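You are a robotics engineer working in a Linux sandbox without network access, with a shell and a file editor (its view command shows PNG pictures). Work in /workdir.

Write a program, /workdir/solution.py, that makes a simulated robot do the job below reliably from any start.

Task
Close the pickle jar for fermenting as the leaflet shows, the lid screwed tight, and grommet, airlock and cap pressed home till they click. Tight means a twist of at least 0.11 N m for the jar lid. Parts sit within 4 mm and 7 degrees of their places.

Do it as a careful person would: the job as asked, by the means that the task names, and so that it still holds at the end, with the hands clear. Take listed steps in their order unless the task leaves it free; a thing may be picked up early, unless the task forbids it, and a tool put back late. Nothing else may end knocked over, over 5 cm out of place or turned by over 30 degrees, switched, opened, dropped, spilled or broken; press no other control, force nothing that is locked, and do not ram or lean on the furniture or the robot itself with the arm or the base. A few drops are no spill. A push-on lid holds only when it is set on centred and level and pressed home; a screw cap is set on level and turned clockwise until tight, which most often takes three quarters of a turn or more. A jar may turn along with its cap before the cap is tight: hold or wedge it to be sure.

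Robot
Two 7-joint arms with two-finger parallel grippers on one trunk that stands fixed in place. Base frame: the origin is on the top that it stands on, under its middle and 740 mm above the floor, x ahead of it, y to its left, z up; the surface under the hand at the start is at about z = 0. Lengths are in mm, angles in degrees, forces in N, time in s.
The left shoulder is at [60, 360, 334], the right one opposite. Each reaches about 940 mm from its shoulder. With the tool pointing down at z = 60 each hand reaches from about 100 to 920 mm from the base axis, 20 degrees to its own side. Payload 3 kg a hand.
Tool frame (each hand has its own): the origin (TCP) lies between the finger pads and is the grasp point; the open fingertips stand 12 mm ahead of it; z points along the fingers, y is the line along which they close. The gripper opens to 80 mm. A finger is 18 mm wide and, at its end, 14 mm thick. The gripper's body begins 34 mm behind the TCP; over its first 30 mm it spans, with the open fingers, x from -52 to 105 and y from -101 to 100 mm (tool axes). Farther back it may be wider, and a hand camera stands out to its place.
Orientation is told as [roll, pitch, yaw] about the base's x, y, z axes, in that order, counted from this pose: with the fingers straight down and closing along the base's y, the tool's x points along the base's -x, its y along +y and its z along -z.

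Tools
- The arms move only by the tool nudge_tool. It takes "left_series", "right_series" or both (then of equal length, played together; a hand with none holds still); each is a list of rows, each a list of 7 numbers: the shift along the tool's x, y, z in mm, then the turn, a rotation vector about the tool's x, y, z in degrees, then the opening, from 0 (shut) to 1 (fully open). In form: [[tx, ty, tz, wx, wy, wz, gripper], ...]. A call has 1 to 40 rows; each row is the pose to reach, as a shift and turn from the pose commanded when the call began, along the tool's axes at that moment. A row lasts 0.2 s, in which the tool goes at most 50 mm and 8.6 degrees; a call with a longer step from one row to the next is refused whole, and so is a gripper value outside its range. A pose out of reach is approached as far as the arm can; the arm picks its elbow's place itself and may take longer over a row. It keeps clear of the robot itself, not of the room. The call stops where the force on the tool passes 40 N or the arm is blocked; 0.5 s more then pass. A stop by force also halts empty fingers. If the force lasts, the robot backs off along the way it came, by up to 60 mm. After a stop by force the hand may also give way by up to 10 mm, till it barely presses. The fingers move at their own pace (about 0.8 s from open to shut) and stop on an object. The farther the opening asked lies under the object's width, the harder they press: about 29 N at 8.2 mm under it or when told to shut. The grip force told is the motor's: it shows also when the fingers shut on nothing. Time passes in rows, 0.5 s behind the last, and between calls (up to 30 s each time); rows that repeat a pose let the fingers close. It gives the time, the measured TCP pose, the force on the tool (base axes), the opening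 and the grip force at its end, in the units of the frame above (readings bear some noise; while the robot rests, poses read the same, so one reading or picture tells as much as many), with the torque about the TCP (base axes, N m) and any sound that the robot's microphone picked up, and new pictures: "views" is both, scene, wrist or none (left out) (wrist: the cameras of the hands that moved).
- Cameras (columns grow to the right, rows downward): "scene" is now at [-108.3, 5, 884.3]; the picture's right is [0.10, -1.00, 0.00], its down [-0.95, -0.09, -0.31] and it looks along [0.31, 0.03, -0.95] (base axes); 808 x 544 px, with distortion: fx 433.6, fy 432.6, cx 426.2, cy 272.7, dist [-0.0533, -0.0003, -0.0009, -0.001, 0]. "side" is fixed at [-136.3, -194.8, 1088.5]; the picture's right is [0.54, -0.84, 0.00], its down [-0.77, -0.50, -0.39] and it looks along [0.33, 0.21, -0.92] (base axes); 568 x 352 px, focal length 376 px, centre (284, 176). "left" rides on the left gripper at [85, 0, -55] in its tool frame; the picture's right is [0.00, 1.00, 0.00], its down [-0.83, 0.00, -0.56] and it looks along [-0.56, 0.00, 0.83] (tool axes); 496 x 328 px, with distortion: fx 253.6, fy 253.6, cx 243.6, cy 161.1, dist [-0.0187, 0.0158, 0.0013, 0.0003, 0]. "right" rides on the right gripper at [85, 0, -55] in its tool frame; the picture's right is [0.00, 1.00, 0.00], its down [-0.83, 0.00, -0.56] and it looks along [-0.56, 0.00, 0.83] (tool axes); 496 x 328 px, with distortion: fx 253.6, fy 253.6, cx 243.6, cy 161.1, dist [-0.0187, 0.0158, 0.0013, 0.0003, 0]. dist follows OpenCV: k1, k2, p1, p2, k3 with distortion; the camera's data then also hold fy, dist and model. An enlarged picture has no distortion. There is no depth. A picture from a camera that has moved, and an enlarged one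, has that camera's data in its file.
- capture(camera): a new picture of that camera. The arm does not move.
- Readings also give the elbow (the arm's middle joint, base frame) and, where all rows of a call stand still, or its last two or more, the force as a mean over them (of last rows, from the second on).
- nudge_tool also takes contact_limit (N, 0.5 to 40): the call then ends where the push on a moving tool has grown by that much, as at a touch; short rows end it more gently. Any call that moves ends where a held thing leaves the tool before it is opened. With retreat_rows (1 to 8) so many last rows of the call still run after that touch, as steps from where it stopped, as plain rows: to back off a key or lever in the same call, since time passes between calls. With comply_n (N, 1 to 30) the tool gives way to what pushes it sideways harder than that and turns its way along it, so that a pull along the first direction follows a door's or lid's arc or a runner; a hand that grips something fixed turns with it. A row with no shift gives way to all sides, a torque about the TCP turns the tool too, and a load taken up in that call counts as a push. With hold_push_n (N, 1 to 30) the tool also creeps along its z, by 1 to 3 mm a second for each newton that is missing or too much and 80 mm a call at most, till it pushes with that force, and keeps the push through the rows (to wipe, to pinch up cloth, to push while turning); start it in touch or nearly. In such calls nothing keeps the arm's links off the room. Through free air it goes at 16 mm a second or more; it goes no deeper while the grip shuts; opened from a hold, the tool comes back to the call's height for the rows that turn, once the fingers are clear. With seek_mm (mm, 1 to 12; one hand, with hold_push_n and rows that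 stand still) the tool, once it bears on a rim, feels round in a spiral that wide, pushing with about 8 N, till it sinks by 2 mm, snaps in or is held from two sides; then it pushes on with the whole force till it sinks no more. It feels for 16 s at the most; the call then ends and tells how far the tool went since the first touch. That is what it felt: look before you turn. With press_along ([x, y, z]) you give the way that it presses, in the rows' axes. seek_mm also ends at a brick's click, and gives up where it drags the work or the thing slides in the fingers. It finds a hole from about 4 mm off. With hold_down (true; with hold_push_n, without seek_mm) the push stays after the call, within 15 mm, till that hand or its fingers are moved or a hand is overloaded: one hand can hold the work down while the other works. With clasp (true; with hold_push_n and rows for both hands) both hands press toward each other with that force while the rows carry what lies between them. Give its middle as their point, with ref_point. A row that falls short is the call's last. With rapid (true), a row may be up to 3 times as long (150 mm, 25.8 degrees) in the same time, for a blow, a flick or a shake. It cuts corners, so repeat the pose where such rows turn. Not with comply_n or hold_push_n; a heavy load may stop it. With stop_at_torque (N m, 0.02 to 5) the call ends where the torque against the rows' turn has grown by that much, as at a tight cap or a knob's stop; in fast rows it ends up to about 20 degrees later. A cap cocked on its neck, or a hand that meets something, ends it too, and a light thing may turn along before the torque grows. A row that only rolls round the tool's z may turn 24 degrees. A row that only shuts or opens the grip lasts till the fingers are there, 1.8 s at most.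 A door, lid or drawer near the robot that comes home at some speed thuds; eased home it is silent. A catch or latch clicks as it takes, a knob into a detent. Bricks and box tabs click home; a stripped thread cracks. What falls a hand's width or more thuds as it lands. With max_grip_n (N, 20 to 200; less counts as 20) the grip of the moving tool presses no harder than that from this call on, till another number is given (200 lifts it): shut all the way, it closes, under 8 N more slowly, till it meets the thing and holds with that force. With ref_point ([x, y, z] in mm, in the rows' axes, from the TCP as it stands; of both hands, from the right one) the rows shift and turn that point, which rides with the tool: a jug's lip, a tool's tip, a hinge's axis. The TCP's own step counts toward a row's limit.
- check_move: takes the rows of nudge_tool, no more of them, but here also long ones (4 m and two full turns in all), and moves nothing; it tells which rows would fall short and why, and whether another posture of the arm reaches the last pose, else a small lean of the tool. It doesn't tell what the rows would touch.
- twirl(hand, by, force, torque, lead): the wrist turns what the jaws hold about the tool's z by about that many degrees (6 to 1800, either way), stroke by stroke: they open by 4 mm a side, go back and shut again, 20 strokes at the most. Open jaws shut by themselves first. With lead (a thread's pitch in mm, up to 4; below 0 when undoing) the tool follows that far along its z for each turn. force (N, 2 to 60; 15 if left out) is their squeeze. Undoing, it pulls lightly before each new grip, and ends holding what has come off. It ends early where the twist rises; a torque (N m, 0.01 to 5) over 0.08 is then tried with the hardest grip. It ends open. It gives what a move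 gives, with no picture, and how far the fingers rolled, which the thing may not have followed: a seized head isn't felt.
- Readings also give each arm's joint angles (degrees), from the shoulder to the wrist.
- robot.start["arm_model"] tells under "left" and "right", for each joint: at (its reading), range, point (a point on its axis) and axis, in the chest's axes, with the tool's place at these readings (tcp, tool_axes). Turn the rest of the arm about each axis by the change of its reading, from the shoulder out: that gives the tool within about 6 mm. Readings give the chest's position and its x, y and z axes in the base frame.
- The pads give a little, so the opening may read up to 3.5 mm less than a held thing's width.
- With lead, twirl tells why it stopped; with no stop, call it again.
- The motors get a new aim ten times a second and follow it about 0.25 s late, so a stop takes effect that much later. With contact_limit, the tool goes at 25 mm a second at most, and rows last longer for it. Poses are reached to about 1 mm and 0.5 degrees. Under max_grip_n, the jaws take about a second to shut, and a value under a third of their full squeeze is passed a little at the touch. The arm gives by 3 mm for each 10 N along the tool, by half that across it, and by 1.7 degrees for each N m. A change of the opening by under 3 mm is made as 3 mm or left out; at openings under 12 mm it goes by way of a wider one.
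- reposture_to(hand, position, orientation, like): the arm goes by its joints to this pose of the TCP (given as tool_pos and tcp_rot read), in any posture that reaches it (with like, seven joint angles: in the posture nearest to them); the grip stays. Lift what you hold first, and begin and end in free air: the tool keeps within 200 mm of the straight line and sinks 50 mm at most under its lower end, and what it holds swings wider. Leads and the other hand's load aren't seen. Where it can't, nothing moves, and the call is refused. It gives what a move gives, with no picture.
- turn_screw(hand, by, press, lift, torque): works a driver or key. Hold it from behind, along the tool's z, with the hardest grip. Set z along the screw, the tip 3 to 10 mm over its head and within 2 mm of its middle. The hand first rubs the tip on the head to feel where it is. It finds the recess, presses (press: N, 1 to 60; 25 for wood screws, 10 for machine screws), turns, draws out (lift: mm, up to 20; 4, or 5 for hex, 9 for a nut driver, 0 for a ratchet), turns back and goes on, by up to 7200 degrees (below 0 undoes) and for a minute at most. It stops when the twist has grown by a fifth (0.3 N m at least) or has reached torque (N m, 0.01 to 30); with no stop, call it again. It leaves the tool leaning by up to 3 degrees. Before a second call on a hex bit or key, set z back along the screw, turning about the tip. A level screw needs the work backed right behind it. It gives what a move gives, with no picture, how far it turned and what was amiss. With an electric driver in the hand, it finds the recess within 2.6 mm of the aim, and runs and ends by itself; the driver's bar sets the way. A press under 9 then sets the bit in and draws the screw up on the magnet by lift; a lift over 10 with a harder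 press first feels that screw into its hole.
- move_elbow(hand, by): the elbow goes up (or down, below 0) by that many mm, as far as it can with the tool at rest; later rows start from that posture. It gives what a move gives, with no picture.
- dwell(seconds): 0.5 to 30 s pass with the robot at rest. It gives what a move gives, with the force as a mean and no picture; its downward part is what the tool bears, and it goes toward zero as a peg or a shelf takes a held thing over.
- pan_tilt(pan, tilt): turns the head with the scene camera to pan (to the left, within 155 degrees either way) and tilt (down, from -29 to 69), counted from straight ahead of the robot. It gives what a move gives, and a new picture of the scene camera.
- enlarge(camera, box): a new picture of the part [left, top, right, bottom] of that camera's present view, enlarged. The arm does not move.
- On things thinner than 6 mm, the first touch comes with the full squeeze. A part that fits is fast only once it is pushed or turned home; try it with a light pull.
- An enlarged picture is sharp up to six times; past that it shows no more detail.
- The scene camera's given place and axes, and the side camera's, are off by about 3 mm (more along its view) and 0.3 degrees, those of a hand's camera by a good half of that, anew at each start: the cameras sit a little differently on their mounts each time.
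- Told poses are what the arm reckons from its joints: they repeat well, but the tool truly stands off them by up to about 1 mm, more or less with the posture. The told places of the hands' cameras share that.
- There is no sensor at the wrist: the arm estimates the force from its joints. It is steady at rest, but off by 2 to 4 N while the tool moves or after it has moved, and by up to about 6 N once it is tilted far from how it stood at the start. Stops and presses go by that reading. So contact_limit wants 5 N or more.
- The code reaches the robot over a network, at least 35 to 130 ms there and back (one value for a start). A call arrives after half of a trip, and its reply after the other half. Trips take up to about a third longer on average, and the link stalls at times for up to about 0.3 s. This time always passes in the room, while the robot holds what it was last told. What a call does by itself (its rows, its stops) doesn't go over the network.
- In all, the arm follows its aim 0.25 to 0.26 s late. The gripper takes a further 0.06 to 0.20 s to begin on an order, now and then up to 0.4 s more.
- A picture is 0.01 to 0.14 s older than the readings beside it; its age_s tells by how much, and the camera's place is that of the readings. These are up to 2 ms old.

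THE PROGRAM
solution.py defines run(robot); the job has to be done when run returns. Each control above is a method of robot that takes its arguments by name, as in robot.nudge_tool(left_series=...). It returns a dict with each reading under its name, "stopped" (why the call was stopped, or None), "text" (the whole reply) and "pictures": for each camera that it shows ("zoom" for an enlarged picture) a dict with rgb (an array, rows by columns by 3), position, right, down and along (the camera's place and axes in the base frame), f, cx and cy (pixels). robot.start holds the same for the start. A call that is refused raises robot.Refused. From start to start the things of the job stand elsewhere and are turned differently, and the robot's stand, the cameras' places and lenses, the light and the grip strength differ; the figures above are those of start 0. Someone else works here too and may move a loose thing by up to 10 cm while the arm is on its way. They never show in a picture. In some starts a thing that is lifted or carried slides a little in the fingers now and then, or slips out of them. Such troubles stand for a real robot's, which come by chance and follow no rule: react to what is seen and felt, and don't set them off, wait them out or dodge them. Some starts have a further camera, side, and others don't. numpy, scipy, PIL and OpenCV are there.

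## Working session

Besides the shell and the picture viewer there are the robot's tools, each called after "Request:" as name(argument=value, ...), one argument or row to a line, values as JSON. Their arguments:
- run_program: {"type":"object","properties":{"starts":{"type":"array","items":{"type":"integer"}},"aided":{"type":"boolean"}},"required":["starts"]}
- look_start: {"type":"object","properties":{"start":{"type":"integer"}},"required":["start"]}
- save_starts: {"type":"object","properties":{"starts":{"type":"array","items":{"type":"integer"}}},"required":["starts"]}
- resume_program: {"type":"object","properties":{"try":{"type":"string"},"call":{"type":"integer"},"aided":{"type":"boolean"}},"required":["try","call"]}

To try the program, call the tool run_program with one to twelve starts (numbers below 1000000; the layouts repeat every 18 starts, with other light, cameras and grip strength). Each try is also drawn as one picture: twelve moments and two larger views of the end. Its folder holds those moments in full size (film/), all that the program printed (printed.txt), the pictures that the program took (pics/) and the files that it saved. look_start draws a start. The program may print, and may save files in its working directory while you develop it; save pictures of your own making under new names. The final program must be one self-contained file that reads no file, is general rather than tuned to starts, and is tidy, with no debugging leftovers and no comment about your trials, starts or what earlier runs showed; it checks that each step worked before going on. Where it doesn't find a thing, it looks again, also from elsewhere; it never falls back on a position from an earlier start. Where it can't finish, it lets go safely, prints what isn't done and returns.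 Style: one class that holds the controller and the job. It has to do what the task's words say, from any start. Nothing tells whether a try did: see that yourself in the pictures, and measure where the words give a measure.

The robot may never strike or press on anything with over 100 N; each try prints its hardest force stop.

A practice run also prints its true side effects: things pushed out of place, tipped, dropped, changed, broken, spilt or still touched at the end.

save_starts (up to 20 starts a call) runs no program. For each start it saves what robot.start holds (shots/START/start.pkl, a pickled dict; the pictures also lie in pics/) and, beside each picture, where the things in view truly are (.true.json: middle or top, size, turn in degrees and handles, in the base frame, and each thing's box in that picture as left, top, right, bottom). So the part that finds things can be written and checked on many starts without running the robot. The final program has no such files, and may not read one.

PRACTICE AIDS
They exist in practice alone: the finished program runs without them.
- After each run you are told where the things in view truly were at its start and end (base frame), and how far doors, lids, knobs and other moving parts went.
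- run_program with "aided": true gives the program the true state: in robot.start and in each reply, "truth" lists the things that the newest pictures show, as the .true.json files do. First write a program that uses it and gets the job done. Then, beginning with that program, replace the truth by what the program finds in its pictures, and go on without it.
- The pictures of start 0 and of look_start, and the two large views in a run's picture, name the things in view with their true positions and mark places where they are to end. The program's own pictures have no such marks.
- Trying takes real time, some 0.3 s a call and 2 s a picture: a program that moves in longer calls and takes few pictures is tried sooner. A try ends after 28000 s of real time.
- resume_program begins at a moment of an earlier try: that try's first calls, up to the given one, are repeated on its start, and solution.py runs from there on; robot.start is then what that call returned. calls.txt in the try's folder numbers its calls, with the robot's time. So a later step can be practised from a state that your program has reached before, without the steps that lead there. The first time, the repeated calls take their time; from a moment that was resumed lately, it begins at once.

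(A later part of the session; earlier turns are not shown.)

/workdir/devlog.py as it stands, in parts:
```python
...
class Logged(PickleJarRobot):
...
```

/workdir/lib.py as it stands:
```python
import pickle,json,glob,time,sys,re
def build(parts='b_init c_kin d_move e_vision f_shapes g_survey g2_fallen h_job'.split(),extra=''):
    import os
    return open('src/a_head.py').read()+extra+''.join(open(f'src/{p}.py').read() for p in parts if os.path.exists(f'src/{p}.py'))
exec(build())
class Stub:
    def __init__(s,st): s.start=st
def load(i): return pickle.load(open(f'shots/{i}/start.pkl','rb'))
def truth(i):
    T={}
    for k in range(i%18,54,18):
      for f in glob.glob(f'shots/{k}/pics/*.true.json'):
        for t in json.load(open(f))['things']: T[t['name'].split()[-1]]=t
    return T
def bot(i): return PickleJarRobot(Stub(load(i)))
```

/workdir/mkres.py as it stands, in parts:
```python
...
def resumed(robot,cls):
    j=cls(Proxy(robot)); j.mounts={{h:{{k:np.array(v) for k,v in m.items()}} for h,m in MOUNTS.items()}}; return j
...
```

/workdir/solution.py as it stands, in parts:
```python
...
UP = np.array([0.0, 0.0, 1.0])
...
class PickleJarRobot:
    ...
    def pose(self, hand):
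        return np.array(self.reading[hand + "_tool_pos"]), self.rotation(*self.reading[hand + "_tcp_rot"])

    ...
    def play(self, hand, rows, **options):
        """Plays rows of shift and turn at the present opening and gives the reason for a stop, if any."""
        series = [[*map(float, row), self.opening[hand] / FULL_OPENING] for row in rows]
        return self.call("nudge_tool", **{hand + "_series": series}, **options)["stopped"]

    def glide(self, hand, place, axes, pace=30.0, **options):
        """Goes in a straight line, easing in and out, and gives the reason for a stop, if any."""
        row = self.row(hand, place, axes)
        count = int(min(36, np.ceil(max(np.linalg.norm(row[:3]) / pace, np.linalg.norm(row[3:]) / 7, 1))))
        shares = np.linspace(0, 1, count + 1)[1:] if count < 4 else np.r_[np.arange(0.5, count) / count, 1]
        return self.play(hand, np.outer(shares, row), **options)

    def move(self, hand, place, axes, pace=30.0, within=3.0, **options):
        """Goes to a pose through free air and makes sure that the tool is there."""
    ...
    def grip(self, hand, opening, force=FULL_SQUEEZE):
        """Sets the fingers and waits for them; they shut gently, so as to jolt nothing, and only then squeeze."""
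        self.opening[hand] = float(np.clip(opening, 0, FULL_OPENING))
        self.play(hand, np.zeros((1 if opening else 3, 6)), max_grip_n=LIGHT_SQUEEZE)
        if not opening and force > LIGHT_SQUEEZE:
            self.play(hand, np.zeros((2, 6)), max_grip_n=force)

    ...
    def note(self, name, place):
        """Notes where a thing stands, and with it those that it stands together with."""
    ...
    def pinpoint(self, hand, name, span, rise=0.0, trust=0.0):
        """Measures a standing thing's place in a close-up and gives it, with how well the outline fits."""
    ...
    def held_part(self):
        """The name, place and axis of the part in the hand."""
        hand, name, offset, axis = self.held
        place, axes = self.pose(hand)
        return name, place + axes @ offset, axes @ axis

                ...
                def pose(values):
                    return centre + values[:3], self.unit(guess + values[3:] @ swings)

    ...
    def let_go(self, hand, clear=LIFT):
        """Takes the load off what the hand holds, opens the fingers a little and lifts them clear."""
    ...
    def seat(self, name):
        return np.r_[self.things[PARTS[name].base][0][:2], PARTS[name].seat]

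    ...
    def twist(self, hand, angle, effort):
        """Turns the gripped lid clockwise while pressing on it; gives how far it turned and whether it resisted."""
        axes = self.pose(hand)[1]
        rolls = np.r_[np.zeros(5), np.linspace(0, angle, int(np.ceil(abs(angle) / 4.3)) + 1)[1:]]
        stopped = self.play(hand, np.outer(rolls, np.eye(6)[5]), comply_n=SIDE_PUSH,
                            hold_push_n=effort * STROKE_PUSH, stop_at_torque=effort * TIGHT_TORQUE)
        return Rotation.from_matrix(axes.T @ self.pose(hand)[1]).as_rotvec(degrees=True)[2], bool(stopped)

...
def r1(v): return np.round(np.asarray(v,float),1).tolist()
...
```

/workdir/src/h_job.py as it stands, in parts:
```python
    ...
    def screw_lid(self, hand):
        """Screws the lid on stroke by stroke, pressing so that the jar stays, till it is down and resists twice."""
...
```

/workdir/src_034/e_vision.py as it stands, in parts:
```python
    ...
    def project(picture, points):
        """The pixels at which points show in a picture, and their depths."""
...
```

```bash
cd /workdir && awk '/== screw_lid/,/== inspect/' runs/042_start78/log.txt | cut -c1-210 | head -90
```

```text
== screw_lid right
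 341.4 nudge r [196.2, 41.1, 193.7] [0.4, 1.7, -15.3] F [0.6, 1.8, 15.2] Mz -0.06 w 41.3 33.6  {'comply_n': 2.5, 'hold_push_n': 18.0, 'stop_at_torque': 0.3} 
 342.4 nudge r [196.2, 41.1, 193.7] [0.4, 1.7, -15.3] F [1.7, 4.4, 7.8] Mz -0.08 w 41.3 33.7   
 343.8 nudge r [196.2, 41.1, 193.7] [0.4, 1.7, -15.3] F [1.8, -0.8, -1.7] Mz -0.06 w 51.2 0.1  {'max_grip_n': 20} 
 345.0 nudge r [195.3, 38.7, 214.7] [-0.1, 1.7, -15.3] F [-1.2, -1.8, -1.2] Mz -0.14 w 51.2 0.0   
 345.8 nudge r [196.3, 41.5, 220.0] [0.4, 1.7, -15.3] F [-2.1, 0.8, -0.5] Mz -0.15 w 51.2 0.1   
 351.1 nudge r [196.2, 41.0, 219.3] [0.3, 0.3, 134.9] F [0.3, 0.2, -1.1] Mz -0.04 w 51.2 0.0   
   FIT062 lid [197.5, 40.7, 162.3] moved [1.3, -0.2, 0.3] lean 0.0 q 0.54 err [0.5, -0.3, 0.3] tilt 0
 352.2 nudge r [197.1, 40.6, 206.7] [0.0, 0.1, 134.7] F [-0.9, -0.1, -2.3] Mz -0.09 w 51.2 0.0   
 353.4 nudge r [198.0, 41.0, 194.7] [0.0, 0.1, 134.7] F [-0.6, 0.3, -0.7] Mz -0.28 w 51.2 0.1  {'contact_limit': 8} 
 355.2 nudge r [197.5, 40.5, 194.6] [0.3, 0.2, 134.7] F [-2.6, -2.3, 0.2] Mz -0.24 w 41.3 19.7  {'max_grip_n': 20} 
 356.7 nudge r [197.8, 40.6, 194.6] [0.4, 0.2, 134.7] F [-4.2, -0.4, -1.1] Mz -0.26 w 41.0 33.6  {'max_grip_n': 200} 
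 358.1 nudge r [197.5, 40.5, 194.5] [0.1, 0.1, 134.6] F [-1.3, 1.5, -1.7] Mz 0.09 w 41.0 32.9  {'comply_n': 2.5, 'hold_push_n': 18.0, 'stop_at_torque': 0.3} [': the torque grew by the amount asked; the commande
 359.1 nudge r [197.5, 40.5, 194.4] [0.1, 0.1, 134.6] F [-1.3, 1.0, -1.7] Mz 0.09 w 51.0 0.1  {'max_grip_n': 20} 
 360.3 nudge r [197.2, 40.5, 221.2] [0.1, 0.1, 134.6] F [-1.0, -1.5, -3.3] Mz 0.0 w 51.0 0.0   
   FIT063 lid [197.4, 40.8, 162.7] moved [-0.1, 0.1, 0.6] lean 0.0 q 0.53 err [0.4, -0.2, 0.7] tilt 0
 361.4 nudge r [197.4, 41.0, 206.7] [0.1, 0.1, 134.6] F [0.2, -0.8, -2.3] Mz 0.03 w 51.0 0.1   
 362.6 nudge r [197.4, 40.7, 195.3] [0.2, 0.1, 135.2] F [-1.2, 0.3, -2.4] Mz -0.09 w 51.0 0.1  {'contact_limit': 8} 
 364.3 nudge r [197.3, 40.6, 195.4] [0.2, 0.1, 135.1] F [-1.1, 0.2, -2.4] Mz -0.09 w 41.3 20.2  {'max_grip_n': 20} 
 365.3 nudge r [197.3, 40.6, 195.4] [0.2, 0.1, 135.1] F [-1.1, 0.2, -2.4] Mz -0.08 w 41.2 32.9  {'max_grip_n': 200} 
 373.9 nudge r [196.0, 41.4, 190.7] [0.9, -0.4, -15.1] F [-1.2, 3.1, 23.0] Mz -0.06 w 40.7 32.4  {'comply_n': 2.5, 'hold_push_n': 23.400000000000002, 'stop_at_torque': 0.39} 
 374.9 nudge r [196.0, 41.4, 190.7] [0.9, -0.4, -15.0] F [0.1, 5.9, 8.6] Mz -0.12 w 40.7 32.2   
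 376.3 nudge r [196.0, 41.4, 190.7] [0.9, -0.4, -15.1] F [0.2, 0.5, -0.6] Mz -0.1 w 50.7 0.1  {'max_grip_n': 20} 
 377.5 nudge r [195.2, 37.9, 211.6] [0.9, -0.4, -15.0] F [0.0, -1.0, -0.3] Mz -0.13 w 50.7 0.0   
 378.3 nudge r [196.2, 41.1, 216.3] [0.9, -0.4, -15.1] F [0.5, -2.2, -0.7] Mz -0.07 w 50.7 0.0   
 383.5 nudge r [196.2, 41.8, 216.7] [0.3, 0.3, 135.0] F [0.6, 1.5, -0.4] Mz -0.29 w 50.7 0.0   
   FIT064 lid [197.7, 40.7, 160.8] moved [0.3, -0.0, 2.8] lean 0.0 q 0.53 err [0.7, -0.3, -0.2] tilt 0
 384.6 nudge r [198.4, 39.9, 205.4] [0.4, 0.3, 134.8] F [0.9, 0.9, -0.2] Mz -0.24 w 50.7 0.0   
 385.4 nudge r [197.2, 40.9, 205.3] [-0.1, 0.0, 134.8] F [-0.2, -0.3, 0.3] Mz -0.15 w 50.7 0.1   
 386.6 nudge r [198.3, 40.9, 193.2] [0.3, 0.3, 134.8] F [-2.3, -0.6, -1.6] Mz 0.07 w 50.7 0.1  {'contact_limit': 8} 
 388.4 nudge r [197.6, 40.4, 193.2] [0.2, 0.3, 134.9] F [-2.7, -1.6, -1.9] Mz 0.12 w 40.7 20.2  {'max_grip_n': 20} 
 389.3 nudge r [197.6, 40.4, 193.2] [0.2, 0.3, 134.5] F [-1.9, -0.6, -2.0] Mz -0.13 w 40.6 33.0  {'max_grip_n': 200} 
 397.9 nudge r [195.8, 41.4, 191.4] [0.2, -1.4, -15.4] F [-1.5, 2.2, 17.9] Mz -0.14 w 40.6 33.0  {'comply_n': 2.5, 'hold_push_n': 18.0, 'stop_at_torque': 0.3} 
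 398.9 nudge r [195.7, 41.2, 191.5] [0.2, -1.4, -15.4] F [-0.4, 5.1, 8.7] Mz -0.14 w 40.6 32.6   
 400.3 nudge r [195.8, 41.4, 191.4] [0.2, -1.4, -15.4] F [-0.5, 0.6, -1.8] Mz -0.14 w 50.5 0.1  {'max_grip_n': 20} 
 401.5 nudge r [194.6, 37.6, 211.8] [0.2, -1.4, -15.4] F [-1.7, 0.3, -0.9] Mz -0.17 w 50.5 0.0   
 402.3 nudge r [196.9, 42.0, 217.9] [0.2, -1.4, -15.4] F [-0.2, 0.3, -1.3] Mz -0.15 w 50.5 0.0   
 407.5 nudge r [196.6, 42.1, 217.4] [0.3, 0.1, 134.8] F [-2.2, 0.3, -2.1] Mz -0.11 w 50.5 0.0   
   FIT065 lid [197.3, 41.0, 158.8] moved [-0.3, 0.3, -0.3] lean 0.0 q 0.54 err [0.3, 0.0, -0.2] tilt 0
 408.5 nudge r [197.4, 40.3, 203.7] [0.3, 0.1, 134.7] F [-0.2, -0.4, -2.0] Mz -0.03 w 50.5 0.2   
 409.3 nudge r [197.6, 41.3, 203.6] [0.1, 0.6, 134.7] F [-0.2, -0.8, -2.2] Mz -0.15 w 50.5 0.1   
 410.5 nudge r [196.3, 40.6, 190.7] [0.3, 0.1, 135.2] F [-0.5, -0.8, -0.5] Mz -0.04 w 50.5 0.1  {'contact_limit': 8} 
 412.3 nudge r [196.8, 41.1, 190.8] [0.3, 0.1, 135.2] F [0.5, -0.1, -0.6] Mz -0.03 w 41.2 19.3  {'max_grip_n': 20} 
 413.3 nudge r [196.8, 41.1, 190.8] [0.3, 0.1, 135.2] F [-0.2, -0.8, -0.4] Mz -0.03 w 41.0 32.9  {'max_grip_n': 200} 
 421.9 nudge r [196.8, 41.2, 188.2] [-0.7, -0.6, -14.7] F [-0.4, 1.0, 18.1] Mz 0.1 w 40.9 32.8  {'comply_n': 2.5, 'hold_push_n': 18.0, 'stop_at_torque': 0.3} 
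 422.9 nudge r [196.8, 41.2, 188.3] [-0.7, -0.6, -14.7] F [1.5, 5.8, 5.6] Mz 0.08 w 40.9 32.9   
 424.2 nudge r [196.7, 41.2, 188.2] [-0.7, -0.6, -14.7] F [-0.7, 0.7, -2.0] Mz -0.04 w 51.0 0.0  {'max_grip_n': 20} 
 425.4 nudge r [196.0, 39.4, 210.1] [-1.2, -0.6, -14.7] F [-1.6, -0.3, -0.5] Mz -0.05 w 51.0 0.1   
 426.3 nudge r [197.1, 40.9, 214.0] [-0.8, -0.6, -15.0] F [-0.8, -0.8, -0.5] Mz -0.08 w 51.0 0.0   
 431.5 nudge r [197.5, 40.8, 213.5] [0.2, 0.0, 135.0] F [2.0, 0.1, -1.2] Mz -0.13 w 51.0 0.0   
   FIT066 lid [197.5, 40.8, 157.3] moved [0.1, -0.2, 1.2] lean 0.0 q 0.54 err [0.5, -0.2, 0.3] tilt 0
 432.6 nudge r [197.4, 39.6, 202.1] [0.2, 0.0, 134.8] F [-0.6, 0.5, -0.5] Mz 0.07 w 51.0 0.1   
 433.4 nudge r [197.5, 41.2, 202.3] [0.3, 0.7, 134.8] F [-1.6, 0.3, -1.0] Mz -0.17 w 51.0 0.0   
 434.6 nudge r [197.3, 40.4, 189.5] [-0.1, 0.5, 134.8] F [-0.8, 1.1, -2.2] Mz -0.03 w 51.0 0.0  {'contact_limit': 8} 
 436.4 nudge r [197.4, 40.4, 189.4] [0.2, 0.0, 134.8] F [-0.9, 0.3, -1.7] Mz -0.17 w 41.4 19.6  {'max_grip_n': 20} 
 437.4 nudge r [197.4, 40.4, 189.4] [0.2, 0.0, 134.8] F [-0.8, 0.2, -1.7] Mz -0.16 w 41.2 33.7  {'max_grip_n': 200} 
 439.6 nudge r [197.2, 40.0, 189.3] [0.0, -0.2, 128.5] F [-1.5, -2.2, -0.1] Mz -0.08 w 41.2 32.9  {'comply_n': 2.5, 'hold_push_n': 18.0, 'stop_at_torque': 0.3} [': the torque grew by the amount asked; the comma
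 440.6 nudge r [197.2, 40.1, 189.2] [0.0, -0.2, 128.5] F [-0.9, -0.7, -0.6] Mz -0.07 w 51.2 0.1  {'max_grip_n': 20} 
 441.7 nudge r [197.3, 40.4, 215.9] [0.0, -0.2, 128.5] F [-0.7, 0.8, -1.5] Mz -0.11 w 51.2 0.0   
 442.5 nudge r [197.5, 40.7, 215.8] [0.2, 0.4, 135.0] F [-1.0, 0.2, -1.7] Mz -0.17 w 51.2 0.1   
   FIT067 lid [197.2, 40.4, 157.3] moved [-0.2, -0.4, 0.1] lean 0.0 q 0.54 err [0.2, -0.6, 0.3] tilt 0
 443.7 nudge r [197.5, 40.0, 201.2] [0.3, 0.3, 134.9] F [0.7, -1.5, -0.4] Mz -0.14 w 51.2 0.0   
 444.9 nudge r [196.5, 40.7, 190.3] [-0.2, 0.1, 134.9] F [-0.8, -1.1, 0.4] Mz 0.09 w 51.2 0.1  {'contact_limit': 8} 
 446.6 nudge r [196.8, 41.0, 190.3] [-0.2, 0.1, 134.6] F [-0.3, -0.7, 0.2] Mz -0.13 w 40.9 19.7  {'max_grip_n': 20} 
 447.6 nudge r [196.8, 41.0, 190.3] [-0.2, 0.1, 134.6] F [-0.5, -1.0, 0.3] Mz -0.14 w 40.7 33.4  {'max_grip_n': 200} 
 450.0 nudge r [196.4, 40.8, 189.8] [-0.3, -0.1, 125.6] F [-3.5, -2.6, 0.5] Mz 0.01 w 40.7 33.6  {'comply_n': 2.5, 'hold_push_n': 23.400000000000002, 'stop_at_torque': 0.39} [': the torque grew by the amount as
 451.0 nudge r [196.2, 40.7, 189.6] [-0.4, -0.2, 125.6] F [-1.8, -0.3, -1.0] Mz -0.02 w 50.7 0.2  {'max_grip_n': 20} 
 452.2 nudge r [197.1, 41.0, 216.1] [-0.4, -0.2, 125.6] F [-1.1, 0.1, -2.5] Mz -0.1 w 50.7 0.2   
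 455.0 nudge r [197.4, 41.1, 215.8] [-0.1, 0.5, 59.7] F [-0.2, -0.6, -0.9] Mz -0.18 w 50.7 0.1   
   FIT068 lid [196.1, 40.1, 156.9] moved [-1.2, -0.3, 0.1] lean 0.0 q 0.60 err [0.1, -0.9, -0.1] tilt 0
== inspect right lid
```

```bash
cd /workdir && cat t_press2.py; python3 t_press2.py 042_start78 | head -50; ls runs/042_start78 | head -8; sed -n 74,98p runs/042_start75/log.txt | cut -c1-200
```

```text
import pickle,glob,sys,re,numpy as np
for r in sys.argv[1:]:
    last=None; print(r)
    for f in sorted(glob.glob(f'runs/{r}/fit*.pkl')+glob.glob(f'runs/{r}/view*.pkl'),key=lambda f:int(re.findall(r'(\d+)[_.]',f.split('/')[-1])[0])):
        T=pickle.load(open(f,'rb'))['truth']
        if 'press' in T and 130<T['press']['centre'][2]<150:
            v=[(n,[int(x) for x in T[n]['centre']],int(T[n]['yaw']),T[n]['tilt']) for n in('jar','press','weight','lid')]
            if v!=last: print('  ',f.split('/')[-1][:-4],*['%s %s y%d t%d |'%x for x in v]); last=v
042_start78
   fit020_press jar [196, 41, 85] y-111 t0 | press [196, 42, 145] y-120 t0 | weight [68, -139, 15] y-80 t0 | lid [8, 204, 17] y-87 t0 |
   fit025_weight jar [196, 41, 85] y-111 t0 | press [196, 42, 145] y-120 t0 | weight [68, -138, 40] y-80 t0 | lid [8, 204, 17] y-87 t0 |
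   view026 jar [196, 41, 85] y-111 t0 | press [196, 42, 145] y-120 t0 | weight [196, 41, 387] y30 t0 | lid [8, 204, 17] y-87 t0 |
   fit027_weight jar [196, 41, 85] y-111 t0 | press [196, 42, 145] y-120 t0 | weight [196, 43, 239] y30 t0 | lid [8, 204, 17] y-87 t0 |
   fit029_press jar [196, 41, 85] y-111 t0 | press [196, 42, 145] y-120 t0 | weight [196, 42, 215] y30 t0 | lid [8, 204, 17] y-87 t0 |
   fit030_press jar [196, 41, 85] y-111 t0 | press [196, 42, 145] y-120 t0 | weight [196, 42, 199] y30 t0 | lid [8, 204, 17] y-87 t0 |
   fit032_weight jar [196, 41, 85] y-111 t0 | press [196, 42, 145] y-120 t0 | weight [197, 42, 142] y30 t0 | lid [8, 204, 17] y-87 t0 |
   fit039_lid jar [196, 41, 85] y-111 t0 | press [196, 42, 145] y-120 t0 | weight [197, 42, 142] y30 t0 | lid [8, 204, 44] y-87 t0 |
   view040 jar [196, 41, 85] y-111 t0 | press [196, 42, 145] y-120 t0 | weight [197, 42, 142] y30 t0 | lid [400, -20, 384] y-107 t0 |
   fit041_lid jar [196, 41, 85] y-111 t0 | press [196, 42, 145] y-120 t0 | weight [197, 42, 142] y30 t0 | lid [400, -21, 83] y-113 t1 |
   view042 jar [196, 41, 85] y-111 t0 | press [196, 42, 145] y-120 t0 | weight [197, 42, 142] y30 t0 | lid [400, -21, 17] y-114 t0 |
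   fit046_lid jar [196, 41, 85] y-111 t0 | press [196, 42, 145] y-120 t0 | weight [197, 42, 142] y30 t0 | lid [401, -22, 43] y-114 t0 |
   view047 jar [196, 41, 85] y-111 t0 | press [196, 42, 145] y-120 t0 | weight [197, 42, 142] y30 t0 | lid [371, -10, 17] y-112 t0 |
   fit055_lid jar [196, 41, 85] y-111 t0 | press [196, 42, 145] y-120 t0 | weight [197, 42, 142] y30 t0 | lid [372, -10, 43] y-112 t0 |
   view056 jar [196, 41, 85] y-111 t0 | press [196, 42, 145] y-120 t0 | weight [197, 42, 142] y30 t0 | lid [195, 33, 386] y179 t0 |
   fit057_lid jar [196, 41, 85] y-111 t0 | press [196, 42, 145] y-120 t0 | weight [197, 42, 142] y30 t0 | lid [196, 33, 242] y178 t0 |
   fit059_jar jar [196, 41, 85] y-111 t0 | press [196, 42, 145] y-120 t0 | weight [197, 42, 142] y30 t0 | lid [197, 41, 217] y178 t0 |
   fit060_jar jar [196, 41, 85] y-111 t0 | press [196, 42, 145] y-120 t0 | weight [197, 42, 142] y30 t0 | lid [196, 42, 201] y178 t1 |
   fit062_lid jar [197, 41, 85] y-111 t0 | press [198, 42, 145] y-121 t0 | weight [198, 42, 142] y30 t0 | lid [197, 41, 179] y103 t0 |
   fit063_lid jar [197, 41, 85] y-111 t0 | press [199, 43, 145] y-121 t0 | weight [199, 43, 142] y30 t0 | lid [197, 41, 179] y103 t0 |
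   fit064_lid jar [197, 41, 85] y-111 t0 | press [199, 43, 145] y-121 t0 | weight [199, 43, 142] y30 t0 | lid [197, 41, 178] y-43 t0 |
   fit065_lid jar [197, 41, 85] y-111 t0 | press [200, 44, 145] y-121 t0 | weight [200, 44, 142] y29 t0 | lid [197, 41, 176] y166 t0 |
   fit066_lid jar [197, 41, 85] y-111 t0 | press [200, 44, 145] y-121 t0 | weight [200, 44, 142] y29 t0 | lid [197, 41, 174] y15 t0 |
   fit067_lid jar [197, 41, 85] y-110 t0 | press [200, 44, 145] y-119 t0 | weight [200, 44, 142] y31 t0 | lid [197, 41, 174] y9 t0 |
   fit068_lid jar [196, 41, 85] y-109 t0 | press [199, 43, 145] y-119 t0 | weight [199, 43, 142] y32 t0 | lid [196, 41, 174] y0 t0 |
   fit179_cap jar [196, 41, 85] y-109 t0 | press [199, 44, 145] y-119 t0 | weight [199, 43, 142] y32 t0 | lid [196, 41, 174] y0 t0 |
calls.txt
film
film.png
fit007_press.pkl
fit011_press.pkl
fit012_press.pkl
fit013_press.pkl
fit015_press.pkl
== insert weight
 120.0 nudge l [187.8, -183.9, 98.9] [-0.4, 0.0, -119.9] F [-0.3, 0.2, -1.5] Mz 0.06 w 25.0 41.4   
 122.4 nudge l [187.3, -184.3, 399.1] [0.1, 0.1, -119.8] F [-0.4, -0.6, -2.0] Mz 0.0 w 24.8 40.2   
   REFUSED reposture_to it found no way there; nothing moved
   REFUSED reposture_to it found no way there; nothing moved
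   REFUSED reposture_to it found no way there; nothing moved
   REFUSED reposture_to it found no way there; nothing moved
 127.5 repos l [140.0, 48.6, 400.2] [-0.1, -0.1, -104.9] F [-0.1, -0.9, -1.5] Mz 0.06 w 24.6 39.3   
   plan ('left', 'park', 80.0, 'room', 19, [-59.2, 54.3, 146.6, 146.1, -26.7, 84.0, -2.2])
 129.6 nudge l [139.9, 49.1, 252.9] [-0.1, -0.2, -104.9] F [-0.9, -0.1, -1.2] Mz 0.06 w 24.6 39.1   
   FIT023 weight [139.9, 49.4, 216.0] moved [0.0, 0.2, -8.9] lean 1.3 q 0.55 err [-0.2, -0.9, -0.5] tilt 0
   FIT024 jar [139.4, 48.2, 0.0] moved [-0.5, -0.7, 0.0] lean 0.0 q 0.49 err [-0.6, 0.2, 0.0] tilt 0
 132.1 nudge l [139.9, 48.7, 237.1] [0.1, -1.0, -104.9] F [-0.9, -1.6, -0.3] Mz -0.15 w 24.6 39.4  {'contact_limit': 8} 
   FIT025 press [138.7, 48.6, 125.0] moved [-0.7, 0.4, -0.0] lean 0.0 q 0.48 err [-0.3, -0.4, 0.0] tilt 0
 133.9 nudge l [139.0, 49.0, 220.4] [0.2, -1.5, -104.9] F [0.4, -1.1, -0.2] Mz 0.21 w 24.6 39.9  {'contact_limit': 8} 
   FIT026 press [138.9, 48.8, 125.0] moved [0.1, 0.3, 0.0] lean 0.0 q 0.48 err [-0.1, -0.2, 0.0] tilt 0
   FIT027 weight [139.0, 48.4, 183.6] moved [0.0, 0.0, 0.1] lean 0.4 q 0.55 err [-0.0, -0.5, 0.1] tilt 1
 135.7 nudge l [138.8, 49.6, 209.7] [0.1, -1.0, -104.9] F [0.7, -0.2, -0.5] Mz 0.09 w 24.6 39.4  {'contact_limit': 8} 
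 137.2 nudge l [138.9, 49.3, 200.0] [0.1, -0.9, -104.9] F [0.0, -0.4, 0.8] Mz -0.01 w 0.0 28.4 [-60, 41, 128, 166, -43, 49, 1] {'contact_limit': 6.0} [': the held thing left the tool; the commanded po
!! insert RuntimeError('the weight is not in the left hand')
!! mount RuntimeError('the weight is not in the left hand')
== recover weight
 138.2 nudge l [138.9, 49.2, 199.8] [0.1, -1.0, -104.9] F [-0.1, -0.2, 0.7] Mz -0.01 w 19.9 0.0  {'max_grip_n': 20} 
 139.2 nudge l [140.1, 49.0, 253.6] [-0.1, -0.1, -104.9] F [0.0, -1.3, -1.6] Mz -0.13 w 19.9 0.0   
 140.8 nudge l [139.3, 48.1, 399.5] [0.1, 0.2, -105.2] F [-0.7, -0.5, -1.1] Mz -0.18 w 19.9 0.0   
```

```bash
cd /workdir && cat > x6.py <<'E'
class Ex(Logged):
    def see(s,h='right'):
        T={t['name'].split()[-1]:t for t in s.robot.capture(camera='scene').get('truth',[])}
        if 'press' not in T: T.update({t['name'].split()[-1]:t for t in s.robot.capture(camera=h).get('truth',[])})
        f=lambda k:'%d,%d'%tuple(T[k]['centre'][:2]) if k in T else '?'
        return f('jar')+' p '+f('press')
def run(robot):
    j=resumed(robot,Ex); h='right'; j.opening[h]=0.
    j.things={'jar':(np.array([147.7,-9.4,0]),UP),'press':(np.array([147.7,-9.4,125]),UP),'weight':(np.array([147.7,-9.4,128]),UP),'lid':(np.array([147.7,-9.4,157]),UP)}
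    j.stack=['press','weight','lid']; j.held=(h,'lid',np.array([0,0,31.6]),-UP)
    j.twist(h,60,1); j.things['lid']=(np.r_[j.seat('lid')[:2],j.held_part()[1][2]],UP); j.let_go(h)
    axes=j.pose(h)[1]; y=axes[:,1]*[1,1,0]; print('y',r1(y),j.see())
    sign=1
    for m in ('now','stage','press','comply','now'):
        out=[]
        for k in range(4):
            j.note('lid',j.pinpoint(h,'lid',5,rise=4)[0]); c=j.things['lid'][0]
            tool=np.r_[c[:2],c[2]+32.5]+sign*1.2*y
            j.move(h,tool+12*UP,axes,within=0.8); j.glide(h,tool,axes,pace=5,contact_limit=8)
            if m=='press':
                j.glide(h,tool-6*UP,axes,pace=2,contact_limit=8)
            a=j.pose(h)[0]
            if m=='stage': j.grip(h,42.2)
            if m=='comply':
                j.opening[h]=0.; j.play(h,np.zeros((8,6)),max_grip_n=20,comply_n=1)
            j.grip(h,0); b=j.pose(h)[0]; F=np.array(j.reading[h+'_force'])
            j.held=(h,'lid',np.array([0,0,31.6]),-UP); j.let_go(h)
            out.append('[%.1f>%.1f F%.0f %s]'%((a-c)@y,(b-c)@y,F@y,j.see()))
        print(m,*out); sign=-sign
E
python3 mkres.py 034_start64 x6.py && python3 -c "import ast;ast.parse(open('solution.py').read())"
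```

```text
(no output)
```

Request:
resume_program(
  try="034_start64",
  call=154,
  aided=true,
)

```text
start 64: the program ran to its end; ended at 492 s after 190 calls; force stops 0; side effects: none; picture: runs/043_start64/film.png
truly, at the start (base frame, mm): pickle jar middle [148.0, -10.0, 85.0], turned -89.0 degrees; pickle press middle [227.0, 234.0, 20.0], turned -82.0 degrees; stoneware weight middle [86.0, -176.0, 15.0], turned -125.0 degrees; airlock bell middle [213.0, 316.0, 22.0], turned -130.0 degrees; jar lid middle [57.0, 216.0, 17.0], turned -89.0 degrees; rubber grommet middle [339.0, -97.0, 29.0], turned -102.0 degrees; airlock middle [326.0, -158.0, 49.0], turned -102.0 degrees; dust cap middle [223.0, -166.0, 7.0], turned -90.0 degrees; leaflet middle [468.0, 224.0, 133.0], turned -105.0 degrees; parts block middle [333.0, -129.0, 14.0], turned -102.0 degrees
truly, at the end (base frame, mm): pickle jar middle [147.0, -9.0, 85.0], turned -89.0 degrees; pickle press middle [143.0, -2.0, 145.0], turned -93.0 degrees; stoneware weight middle [143.0, -2.0, 142.0], turned -126.0 degrees; airlock bell middle [213.0, 316.0, 22.0], turned -130.0 degrees; jar lid middle [147.0, -9.0, 179.0], turned -82.0 degrees; rubber grommet middle [339.0, -97.0, 29.0], turned -102.0 degrees; airlock middle [326.0, -158.0, 49.0], turned -102.0 degrees; dust cap middle [223.0, -166.0, 7.0], turned -90.0 degrees; parts block middle [333.0, -129.0, 14.0], turned -102.0 degrees; leaflet middle [468.0, 224.0, 133.0], turned -105.0 degrees
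y [-0.7, 0.7, 0.0] 148,-10 p 148,-8
now [1.0>0.5 F-4 148,-10 p 148,-8] [1.0>0.6 F-4 148,-10 p 148,-8] [1.6>0.5 F-3 148,-10 p 148,-8] [0.3>0.2 F-2 148,-10 p 148,-8]
stage [-1.0>-0.6 F5 148,-10 p 148,-8] [-1.7>-1.0 F3 148,-10 p 148,-9] [-0.8>-0.2 F1 148,-10 p 148,-9] [-0.4>-0.3 F3 148,-10 p 148,-9]
press [1.8>0.5 F-4 147,-9 p 147,-7] [0.7>0.4 F-4 147,-9 p 145,-4] [1.3>0.6 F-5 147,-9 p 144,-2] [0.9>0.4 F-6 147,-9 p 144,-2]
comply [-1.5>0.1 F1 147,-9 p 143,-2] [-0.9>0.0 F1 147,-9 p 143,-2] [-0.9>-0.2 F1 147,-9 p 143,-2] [-0.9>-0.2 F1 147,-9 p 143,-2]
now [1.2>0.5 F-2 147,-9 p 143,-2] [1.4>0.8 F-3 147,-9 p 143,-2] [1.1>0.1 F-4 147,-9 p 143,-2] [1.0>0.5 F-4 147,-9 p 143,-2]
```

```bash
cd /workdir && grep -v FIT runs/043_start64/log.txt | cut -c1-130 | sed -n '5,14p;62,96p'; grep -n "" runs/042_start78/calls.txt | sed -n 1,3p; grep -n " 33[0-9]\.[0-9]\| 34[0-3]\.[0-9]" runs/042_start78/calls.txt | cut -c1-100| head; grep -B8 "== screw_lid" runs/042_start78/log.txt | cut -c1-170
```

```text
 305.4 nudge r [148.1, -9.6, 220.4] [0.2, -0.1, 45.3] F [0.7, -0.1, 0.4] Mz -0.14 w 50.8 0.0   
 306.8 nudge r [146.4, -8.6, 206.4] [0.2, 0.0, 45.2] F [1.0, 0.9, 0.8] Mz -0.05 w 50.8 0.1   
 307.6 nudge r [146.4, -9.0, 207.5] [0.2, -0.1, 45.3] F [0.7, 0.9, 0.9] Mz -0.05 w 50.8 0.0   
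 308.9 nudge r [146.8, -9.1, 195.5] [0.2, 0.0, 45.3] F [-0.2, -0.2, 1.6] Mz -0.01 w 50.8 0.0  {'contact_limit': 8} 
 310.7 nudge r [147.3, -9.7, 195.4] [0.2, 0.0, 45.2] F [1.2, -1.5, 1.4] Mz 0.02 w 41.2 17.8  {'max_grip_n': 20} 
 311.7 nudge r [147.2, -9.5, 195.5] [0.1, 0.0, 45.2] F [2.4, -2.9, 2.2] Mz 0.01 w 40.8 36.9  {'max_grip_n': 200} 
 312.8 nudge r [146.6, -8.7, 195.5] [0.1, 0.0, 45.2] F [-0.1, 0.1, 1.3] Mz -0.08 w 50.8 0.1  {'max_grip_n': 20} 
 314.0 nudge r [147.2, -9.7, 221.3] [0.1, 0.0, 45.2] F [-0.2, 0.8, 0.3] Mz -0.19 w 50.8 0.0   
 315.4 nudge r [145.8, -9.5, 207.1] [0.1, 0.0, 45.2] F [0.6, -0.6, 1.1] Mz 0.12 w 50.8 0.1   
 316.6 nudge r [146.3, -9.4, 195.0] [0.1, 0.0, 45.2] F [-0.3, -1.0, 1.5] Mz 0.06 w 50.8 0.2  {'contact_limit': 8} 
 376.1 nudge r [146.3, -9.1, 195.2] [0.5, -0.2, 45.5] F [-0.4, -0.1, 1.7] Mz -0.08 w 50.8 0.0  {'contact_limit': 8} 
 377.8 nudge r [146.0, -8.5, 190.7] [0.0, -0.2, 45.5] F [-1.5, -1.5, 7.7] Mz 0.01 w 50.8 0.9  {'contact_limit': 8} 
 379.6 nudge r [146.9, -9.4, 190.9] [0.0, -0.1, 45.4] F [3.1, -2.2, 7.5] Mz -0.1 w 41.2 19.3  {'max_grip_n': 20} 
 380.7 nudge r [147.0, -9.3, 190.9] [0.0, -0.1, 45.4] F [1.3, -4.1, 8.0] Mz -0.13 w 41.2 38.1  {'max_grip_n': 200} 
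 381.5 nudge r [146.6, -9.3, 191.0] [-0.1, -0.2, 45.4] F [2.7, -1.6, 4.8] Mz -0.21 w 41.2 38.0   
 383.4 nudge r [147.0, -9.5, 190.8] [0.0, -0.1, 45.5] F [-1.9, -0.2, 1.5] Mz -0.19 w 51.2 0.0  {'max_grip_n': 20} 
 384.6 nudge r [146.7, -8.9, 216.2] [0.1, -0.1, 45.4] F [-0.8, -1.3, 1.0] Mz -0.18 w 51.2 0.1   
 386.0 nudge r [145.4, -9.0, 206.6] [0.0, -0.1, 45.5] F [0.0, 0.4, 0.0] Mz 0.05 w 51.2 0.1   
 387.2 nudge r [145.6, -8.8, 195.2] [0.6, -0.1, 45.1] F [-1.0, -0.2, 0.8] Mz -0.1 w 51.2 0.1  {'contact_limit': 8} 
 389.0 nudge r [146.2, -9.3, 190.8] [0.0, -0.1, 45.1] F [-0.3, -0.1, 1.2] Mz 0.05 w 51.2 0.0  {'contact_limit': 8} [": the force o
 390.9 nudge r [146.3, -9.4, 190.9] [-0.1, 0.0, 45.0] F [2.0, -3.4, 2.0] Mz -0.05 w 41.6 18.3  {'max_grip_n': 20} 
 392.4 nudge r [146.4, -9.5, 190.9] [-0.1, 0.0, 44.9] F [2.1, -3.4, 1.8] Mz -0.11 w 41.6 37.6  {'max_grip_n': 200} 
 393.4 nudge r [145.9, -9.0, 190.9] [-0.1, 0.0, 44.9] F [-0.4, -1.1, 0.9] Mz -0.2 w 51.6 0.0  {'max_grip_n': 20} 
 394.7 nudge r [146.7, -9.2, 216.9] [-0.1, 0.0, 45.0] F [-1.0, -1.6, 0.6] Mz -0.31 w 51.6 0.1   
 396.1 nudge r [145.5, -9.4, 206.6] [0.4, 0.0, 45.4] F [-0.9, -1.7, 1.2] Mz -0.09 w 51.6 0.1   
 397.3 nudge r [145.1, -9.3, 194.5] [0.4, 0.0, 45.4] F [-1.1, -0.9, 2.5] Mz 0.01 w 51.6 0.0  {'contact_limit': 8} 
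 398.5 nudge r [146.2, -8.1, 190.7] [0.0, -0.5, 45.5] F [-1.0, -1.9, 6.3] Mz 0.05 w 51.2 0.0  {'contact_limit': 8} 
 400.4 nudge r [146.9, -8.4, 191.1] [-0.1, -0.5, 45.4] F [3.6, -3.5, 8.0] Mz -0.07 w 41.2 19.0  {'max_grip_n': 20} 
 401.4 nudge r [146.8, -8.4, 191.1] [-0.1, -0.5, 45.3] F [3.6, -3.8, 8.1] Mz -0.09 w 41.2 38.2  {'max_grip_n': 200} 
 402.2 nudge r [146.7, -8.4, 191.2] [-0.1, -0.5, 45.3] F [3.6, -2.7, 5.4] Mz -0.06 w 41.2 38.0   
 403.7 nudge r [147.0, -8.5, 191.1] [0.0, -0.5, 45.4] F [-0.2, -1.0, 2.5] Mz -0.05 w 51.2 0.0  {'max_grip_n': 20} 
 404.9 nudge r [145.8, -7.9, 216.9] [0.0, -0.5, 45.4] F [-0.8, -1.3, 0.5] Mz -0.15 w 51.2 0.3   
 406.3 nudge r [145.0, -8.6, 206.3] [0.0, 0.1, 44.8] F [0.1, -2.0, 1.5] Mz -0.08 w 51.2 0.0   
 407.1 nudge r [145.0, -8.6, 206.4] [0.0, 0.0, 45.4] F [0.0, -1.8, 2.3] Mz -0.07 w 51.2 0.0   
 408.4 nudge r [145.9, -8.2, 195.1] [0.5, 0.0, 45.3] F [0.9, -2.1, 2.3] Mz -0.07 w 51.2 0.0  {'contact_limit': 8} 
 410.1 nudge r [145.7, -8.6, 191.2] [0.5, 0.0, 45.3] F [0.9, -1.7, 3.1] Mz 0.04 w 51.2 0.1  {'contact_limit': 8} [": the force on 
 411.9 nudge r [146.3, -8.9, 191.3] [0.3, -0.5, 45.3] F [3.7, -4.2, 3.2] Mz -0.01 w 41.2 18.6  {'max_grip_n': 20} 
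 413.0 nudge r [146.2, -8.8, 191.4] [0.3, -0.5, 45.3] F [3.7, -4.2, 3.5] Mz 0.01 w 40.8 37.1  {'max_grip_n': 200} 
 414.0 nudge r [146.2, -8.8, 191.4] [0.3, -0.5, 45.4] F [1.6, -1.3, 2.7] Mz -0.03 w 51.2 0.1  {'max_grip_n': 20} 
 415.2 nudge r [145.4, -8.9, 216.8] [0.3, -0.5, 45.3] F [-1.1, -1.2, 2.5] Mz -0.17 w 51.2 0.2   
 416.7 nudge r [147.1, -10.6, 206.9] [0.4, 0.0, 45.3] F [-0.1, -1.1, 3.6] Mz -0.03 w 51.2 0.1   
 417.9 nudge r [147.7, -10.1, 194.2] [-0.2, 0.0, 45.3] F [-1.2, -0.4, 2.8] Mz -0.04 w 51.2 0.0  {'contact_limit': 8} 
 420.8 nudge r [146.6, -9.0, 194.3] [-0.4, 0.0, 45.4] F [-2.0, 0.4, 2.6] Mz -0.03 w 40.8 17.1  {'max_grip_n': 20, 'comply_n': 1} 
 422.0 nudge r [146.6, -9.0, 194.3] [-0.4, 0.0, 45.4] F [-1.9, 0.4, 2.6] Mz -0.06 w 40.8 17.2  {'max_grip_n': 20} 
 423.0 nudge r [146.6, -9.0, 194.3] [-0.3, 0.0, 45.4] F [-1.7, 0.2, 2.8] Mz -0.04 w 40.8 37.3  {'max_grip_n': 200} 
1:1 5.1 s nudge_tool
2:2 7.5 s reposture_to
3:3 12.0 s reposture_to
182:182 330.2 s nudge_tool
183:183 330.3 s enlarge
184:184 330.4 s enlarge
185:185 331.8 s nudge_tool
186:186 332.6 s nudge_tool
187:187 333.4 s nudge_tool
188:188 334.1 s nudge_tool
189:189 336.1 s nudge_tool
190:190 341.4 s nudge_tool
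191:191 342.4 s nudge_tool
 330.2 nudge r [196.0, 40.8, 215.1] [0.2, -0.3, 59.8] F [-0.5, -0.5, -3.2] Mz -0.11 w 41.3 32.9  {'contact_limit': 8} 
   FIT060 jar [196.2, 40.9, 0.0] moved [-0.1, -0.3, 0.0] lean 0.0 q 0.43 err [0.2, -0.1, 0.0] tilt 0
   FIT061 lid [196.0, 41.0, 183.4] moved [0.0, 0.0, -0.1] lean 0.2 q 0.52 err [0.0, -1.0, -0.6] tilt 1
 331.8 nudge r [196.3, 41.1, 204.3] [0.1, -0.2, 59.8] F [1.6, -1.2, -2.2] Mz -0.36 w 41.3 32.7  {'contact_limit': 8} 
 332.6 nudge r [195.9, 41.1, 205.3] [0.2, -0.3, 59.8] F [1.8, -1.3, -2.9] Mz -0.3 w 41.3 33.2  {'contact_limit': 8} 
 333.4 nudge r [195.8, 41.1, 205.0] [-0.4, -0.4, 59.8] F [1.0, -1.2, -2.4] Mz -0.24 w 41.3 33.9  {'contact_limit': 8} 
 334.1 nudge r [196.9, 39.9, 204.7] [0.1, 0.2, 59.7] F [-0.1, -0.4, -2.5] Mz -0.13 w 41.3 33.3  {'contact_limit': 8} 
 336.1 nudge r [196.5, 40.5, 194.8] [-0.2, 0.2, 59.8] F [-1.8, 1.1, -0.6] Mz -0.11 w 41.3 33.5  {'contact_limit': 6.0} [": the force on the tool changed by as much as was
== screw_lid right
```

```bash
cd /workdir && python3 -c "
import pickle
T=pickle.load(open('runs/042_start78/fit063_lid.pkl','rb'))['truth']
for k in('jar','press','lid'): print(T[k])
import lib
S=lib.load(78%18); print(S['pictures'].keys()); p=S['pictures']['scene']; print({k:v for k,v in p.items() if k!='rgb'})
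import numpy as np
b=lib.bot(78%18); print(b.project(p,np.array([[197,41,0],[197,41,190.]])))
"
```

```text
{'name': 'pickle jar', 'centre': [197.0, 41.0, 85.0], 'size': [99.0, 98.0, 170.0], 'yaw': -111.0, 'tilt': 0, 'foot_top_z': [0.0, 170.0]}
{'name': 'pickle press', 'centre': [199.0, 43.0, 145.0], 'size': [70.0, 70.0, 40.0], 'yaw': -121.0, 'tilt': 0, 'foot_top_z': [125.0, 165.0]}
{'name': 'jar lid', 'centre': [197.0, 41.0, 179.0], 'size': [91.0, 89.0, 34.0], 'yaw': 103.0, 'tilt': 0, 'foot_top_z': [162.0, 196.0]}
dict_keys(['scene', 'right', 'left', 'side'])
{'position': array([ 539.3,  614.3, 1073.5]), 'right': array([-0.8118,  0.5839,  0.    ]), 'down': array([ 0.5135,  0.7138, -0.4763]), 'along': array([-0.2781, -0.3866, -0.8793]), 'f': 608.4, 'cx': 426.2, 'cy': 272.7, 'fy': 607.0, 'dist': array([-0.0533, -0.0003, -0.0009, -0.001 ,  0.    ]), 'model': 'radial', 'age_s': 0.09}
(array([[398.75540834, 237.22455856],
       [394.57929548, 181.65389419]]), array([1260.75996, 1093.69296]))
```

```bash
cd /workdir && cat > x7.py <<'E'
class Ex(Logged):
    on=False; last=None; out=[]
    def see(s,tag,h='right'):
        T={t['name'].split()[-1]:t for t in s.robot.capture(camera=h).get('truth',[])}
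        f=lambda k:'%d,%d'%tuple(T[k]['centre'][:2]) if k in T else '?'
        now=f('jar')+' p'+f('press')+' w'+f('weight')
        s.out.append(tag+('' if now==s.last else ' ['+now+']')); s.last=now
    def play(s,hand,rows,**o):
        r=Logged.play(s,hand,rows,**o)
        tag='twist' if 'hold_push_n' in o else ('open' if s.opening[hand] else 'shut' if o['max_grip_n']==20 else 'sqz') if 'max_grip_n' in o else 'unload' if s.held else None
        if tag: s.see(tag)
        return r
def run(robot):
    j=resumed(robot,Ex); h='right'; j.opening[h]=0.; c=[196.2,40.9]
    j.things={'jar':(np.r_[c,0],UP),'press':(np.r_[c,125],UP),'weight':(np.r_[c,128],UP),'lid':(np.r_[c,157],UP)}
    j.stack=['press','weight','lid']; j.held=(h,'lid',np.array([0,0,31.6]),-UP)
    j.see('start'); j.screw_lid(h); print(*j.out)
E
python3 mkres.py 042_start78 x7.py
```

```text
(no output)
```

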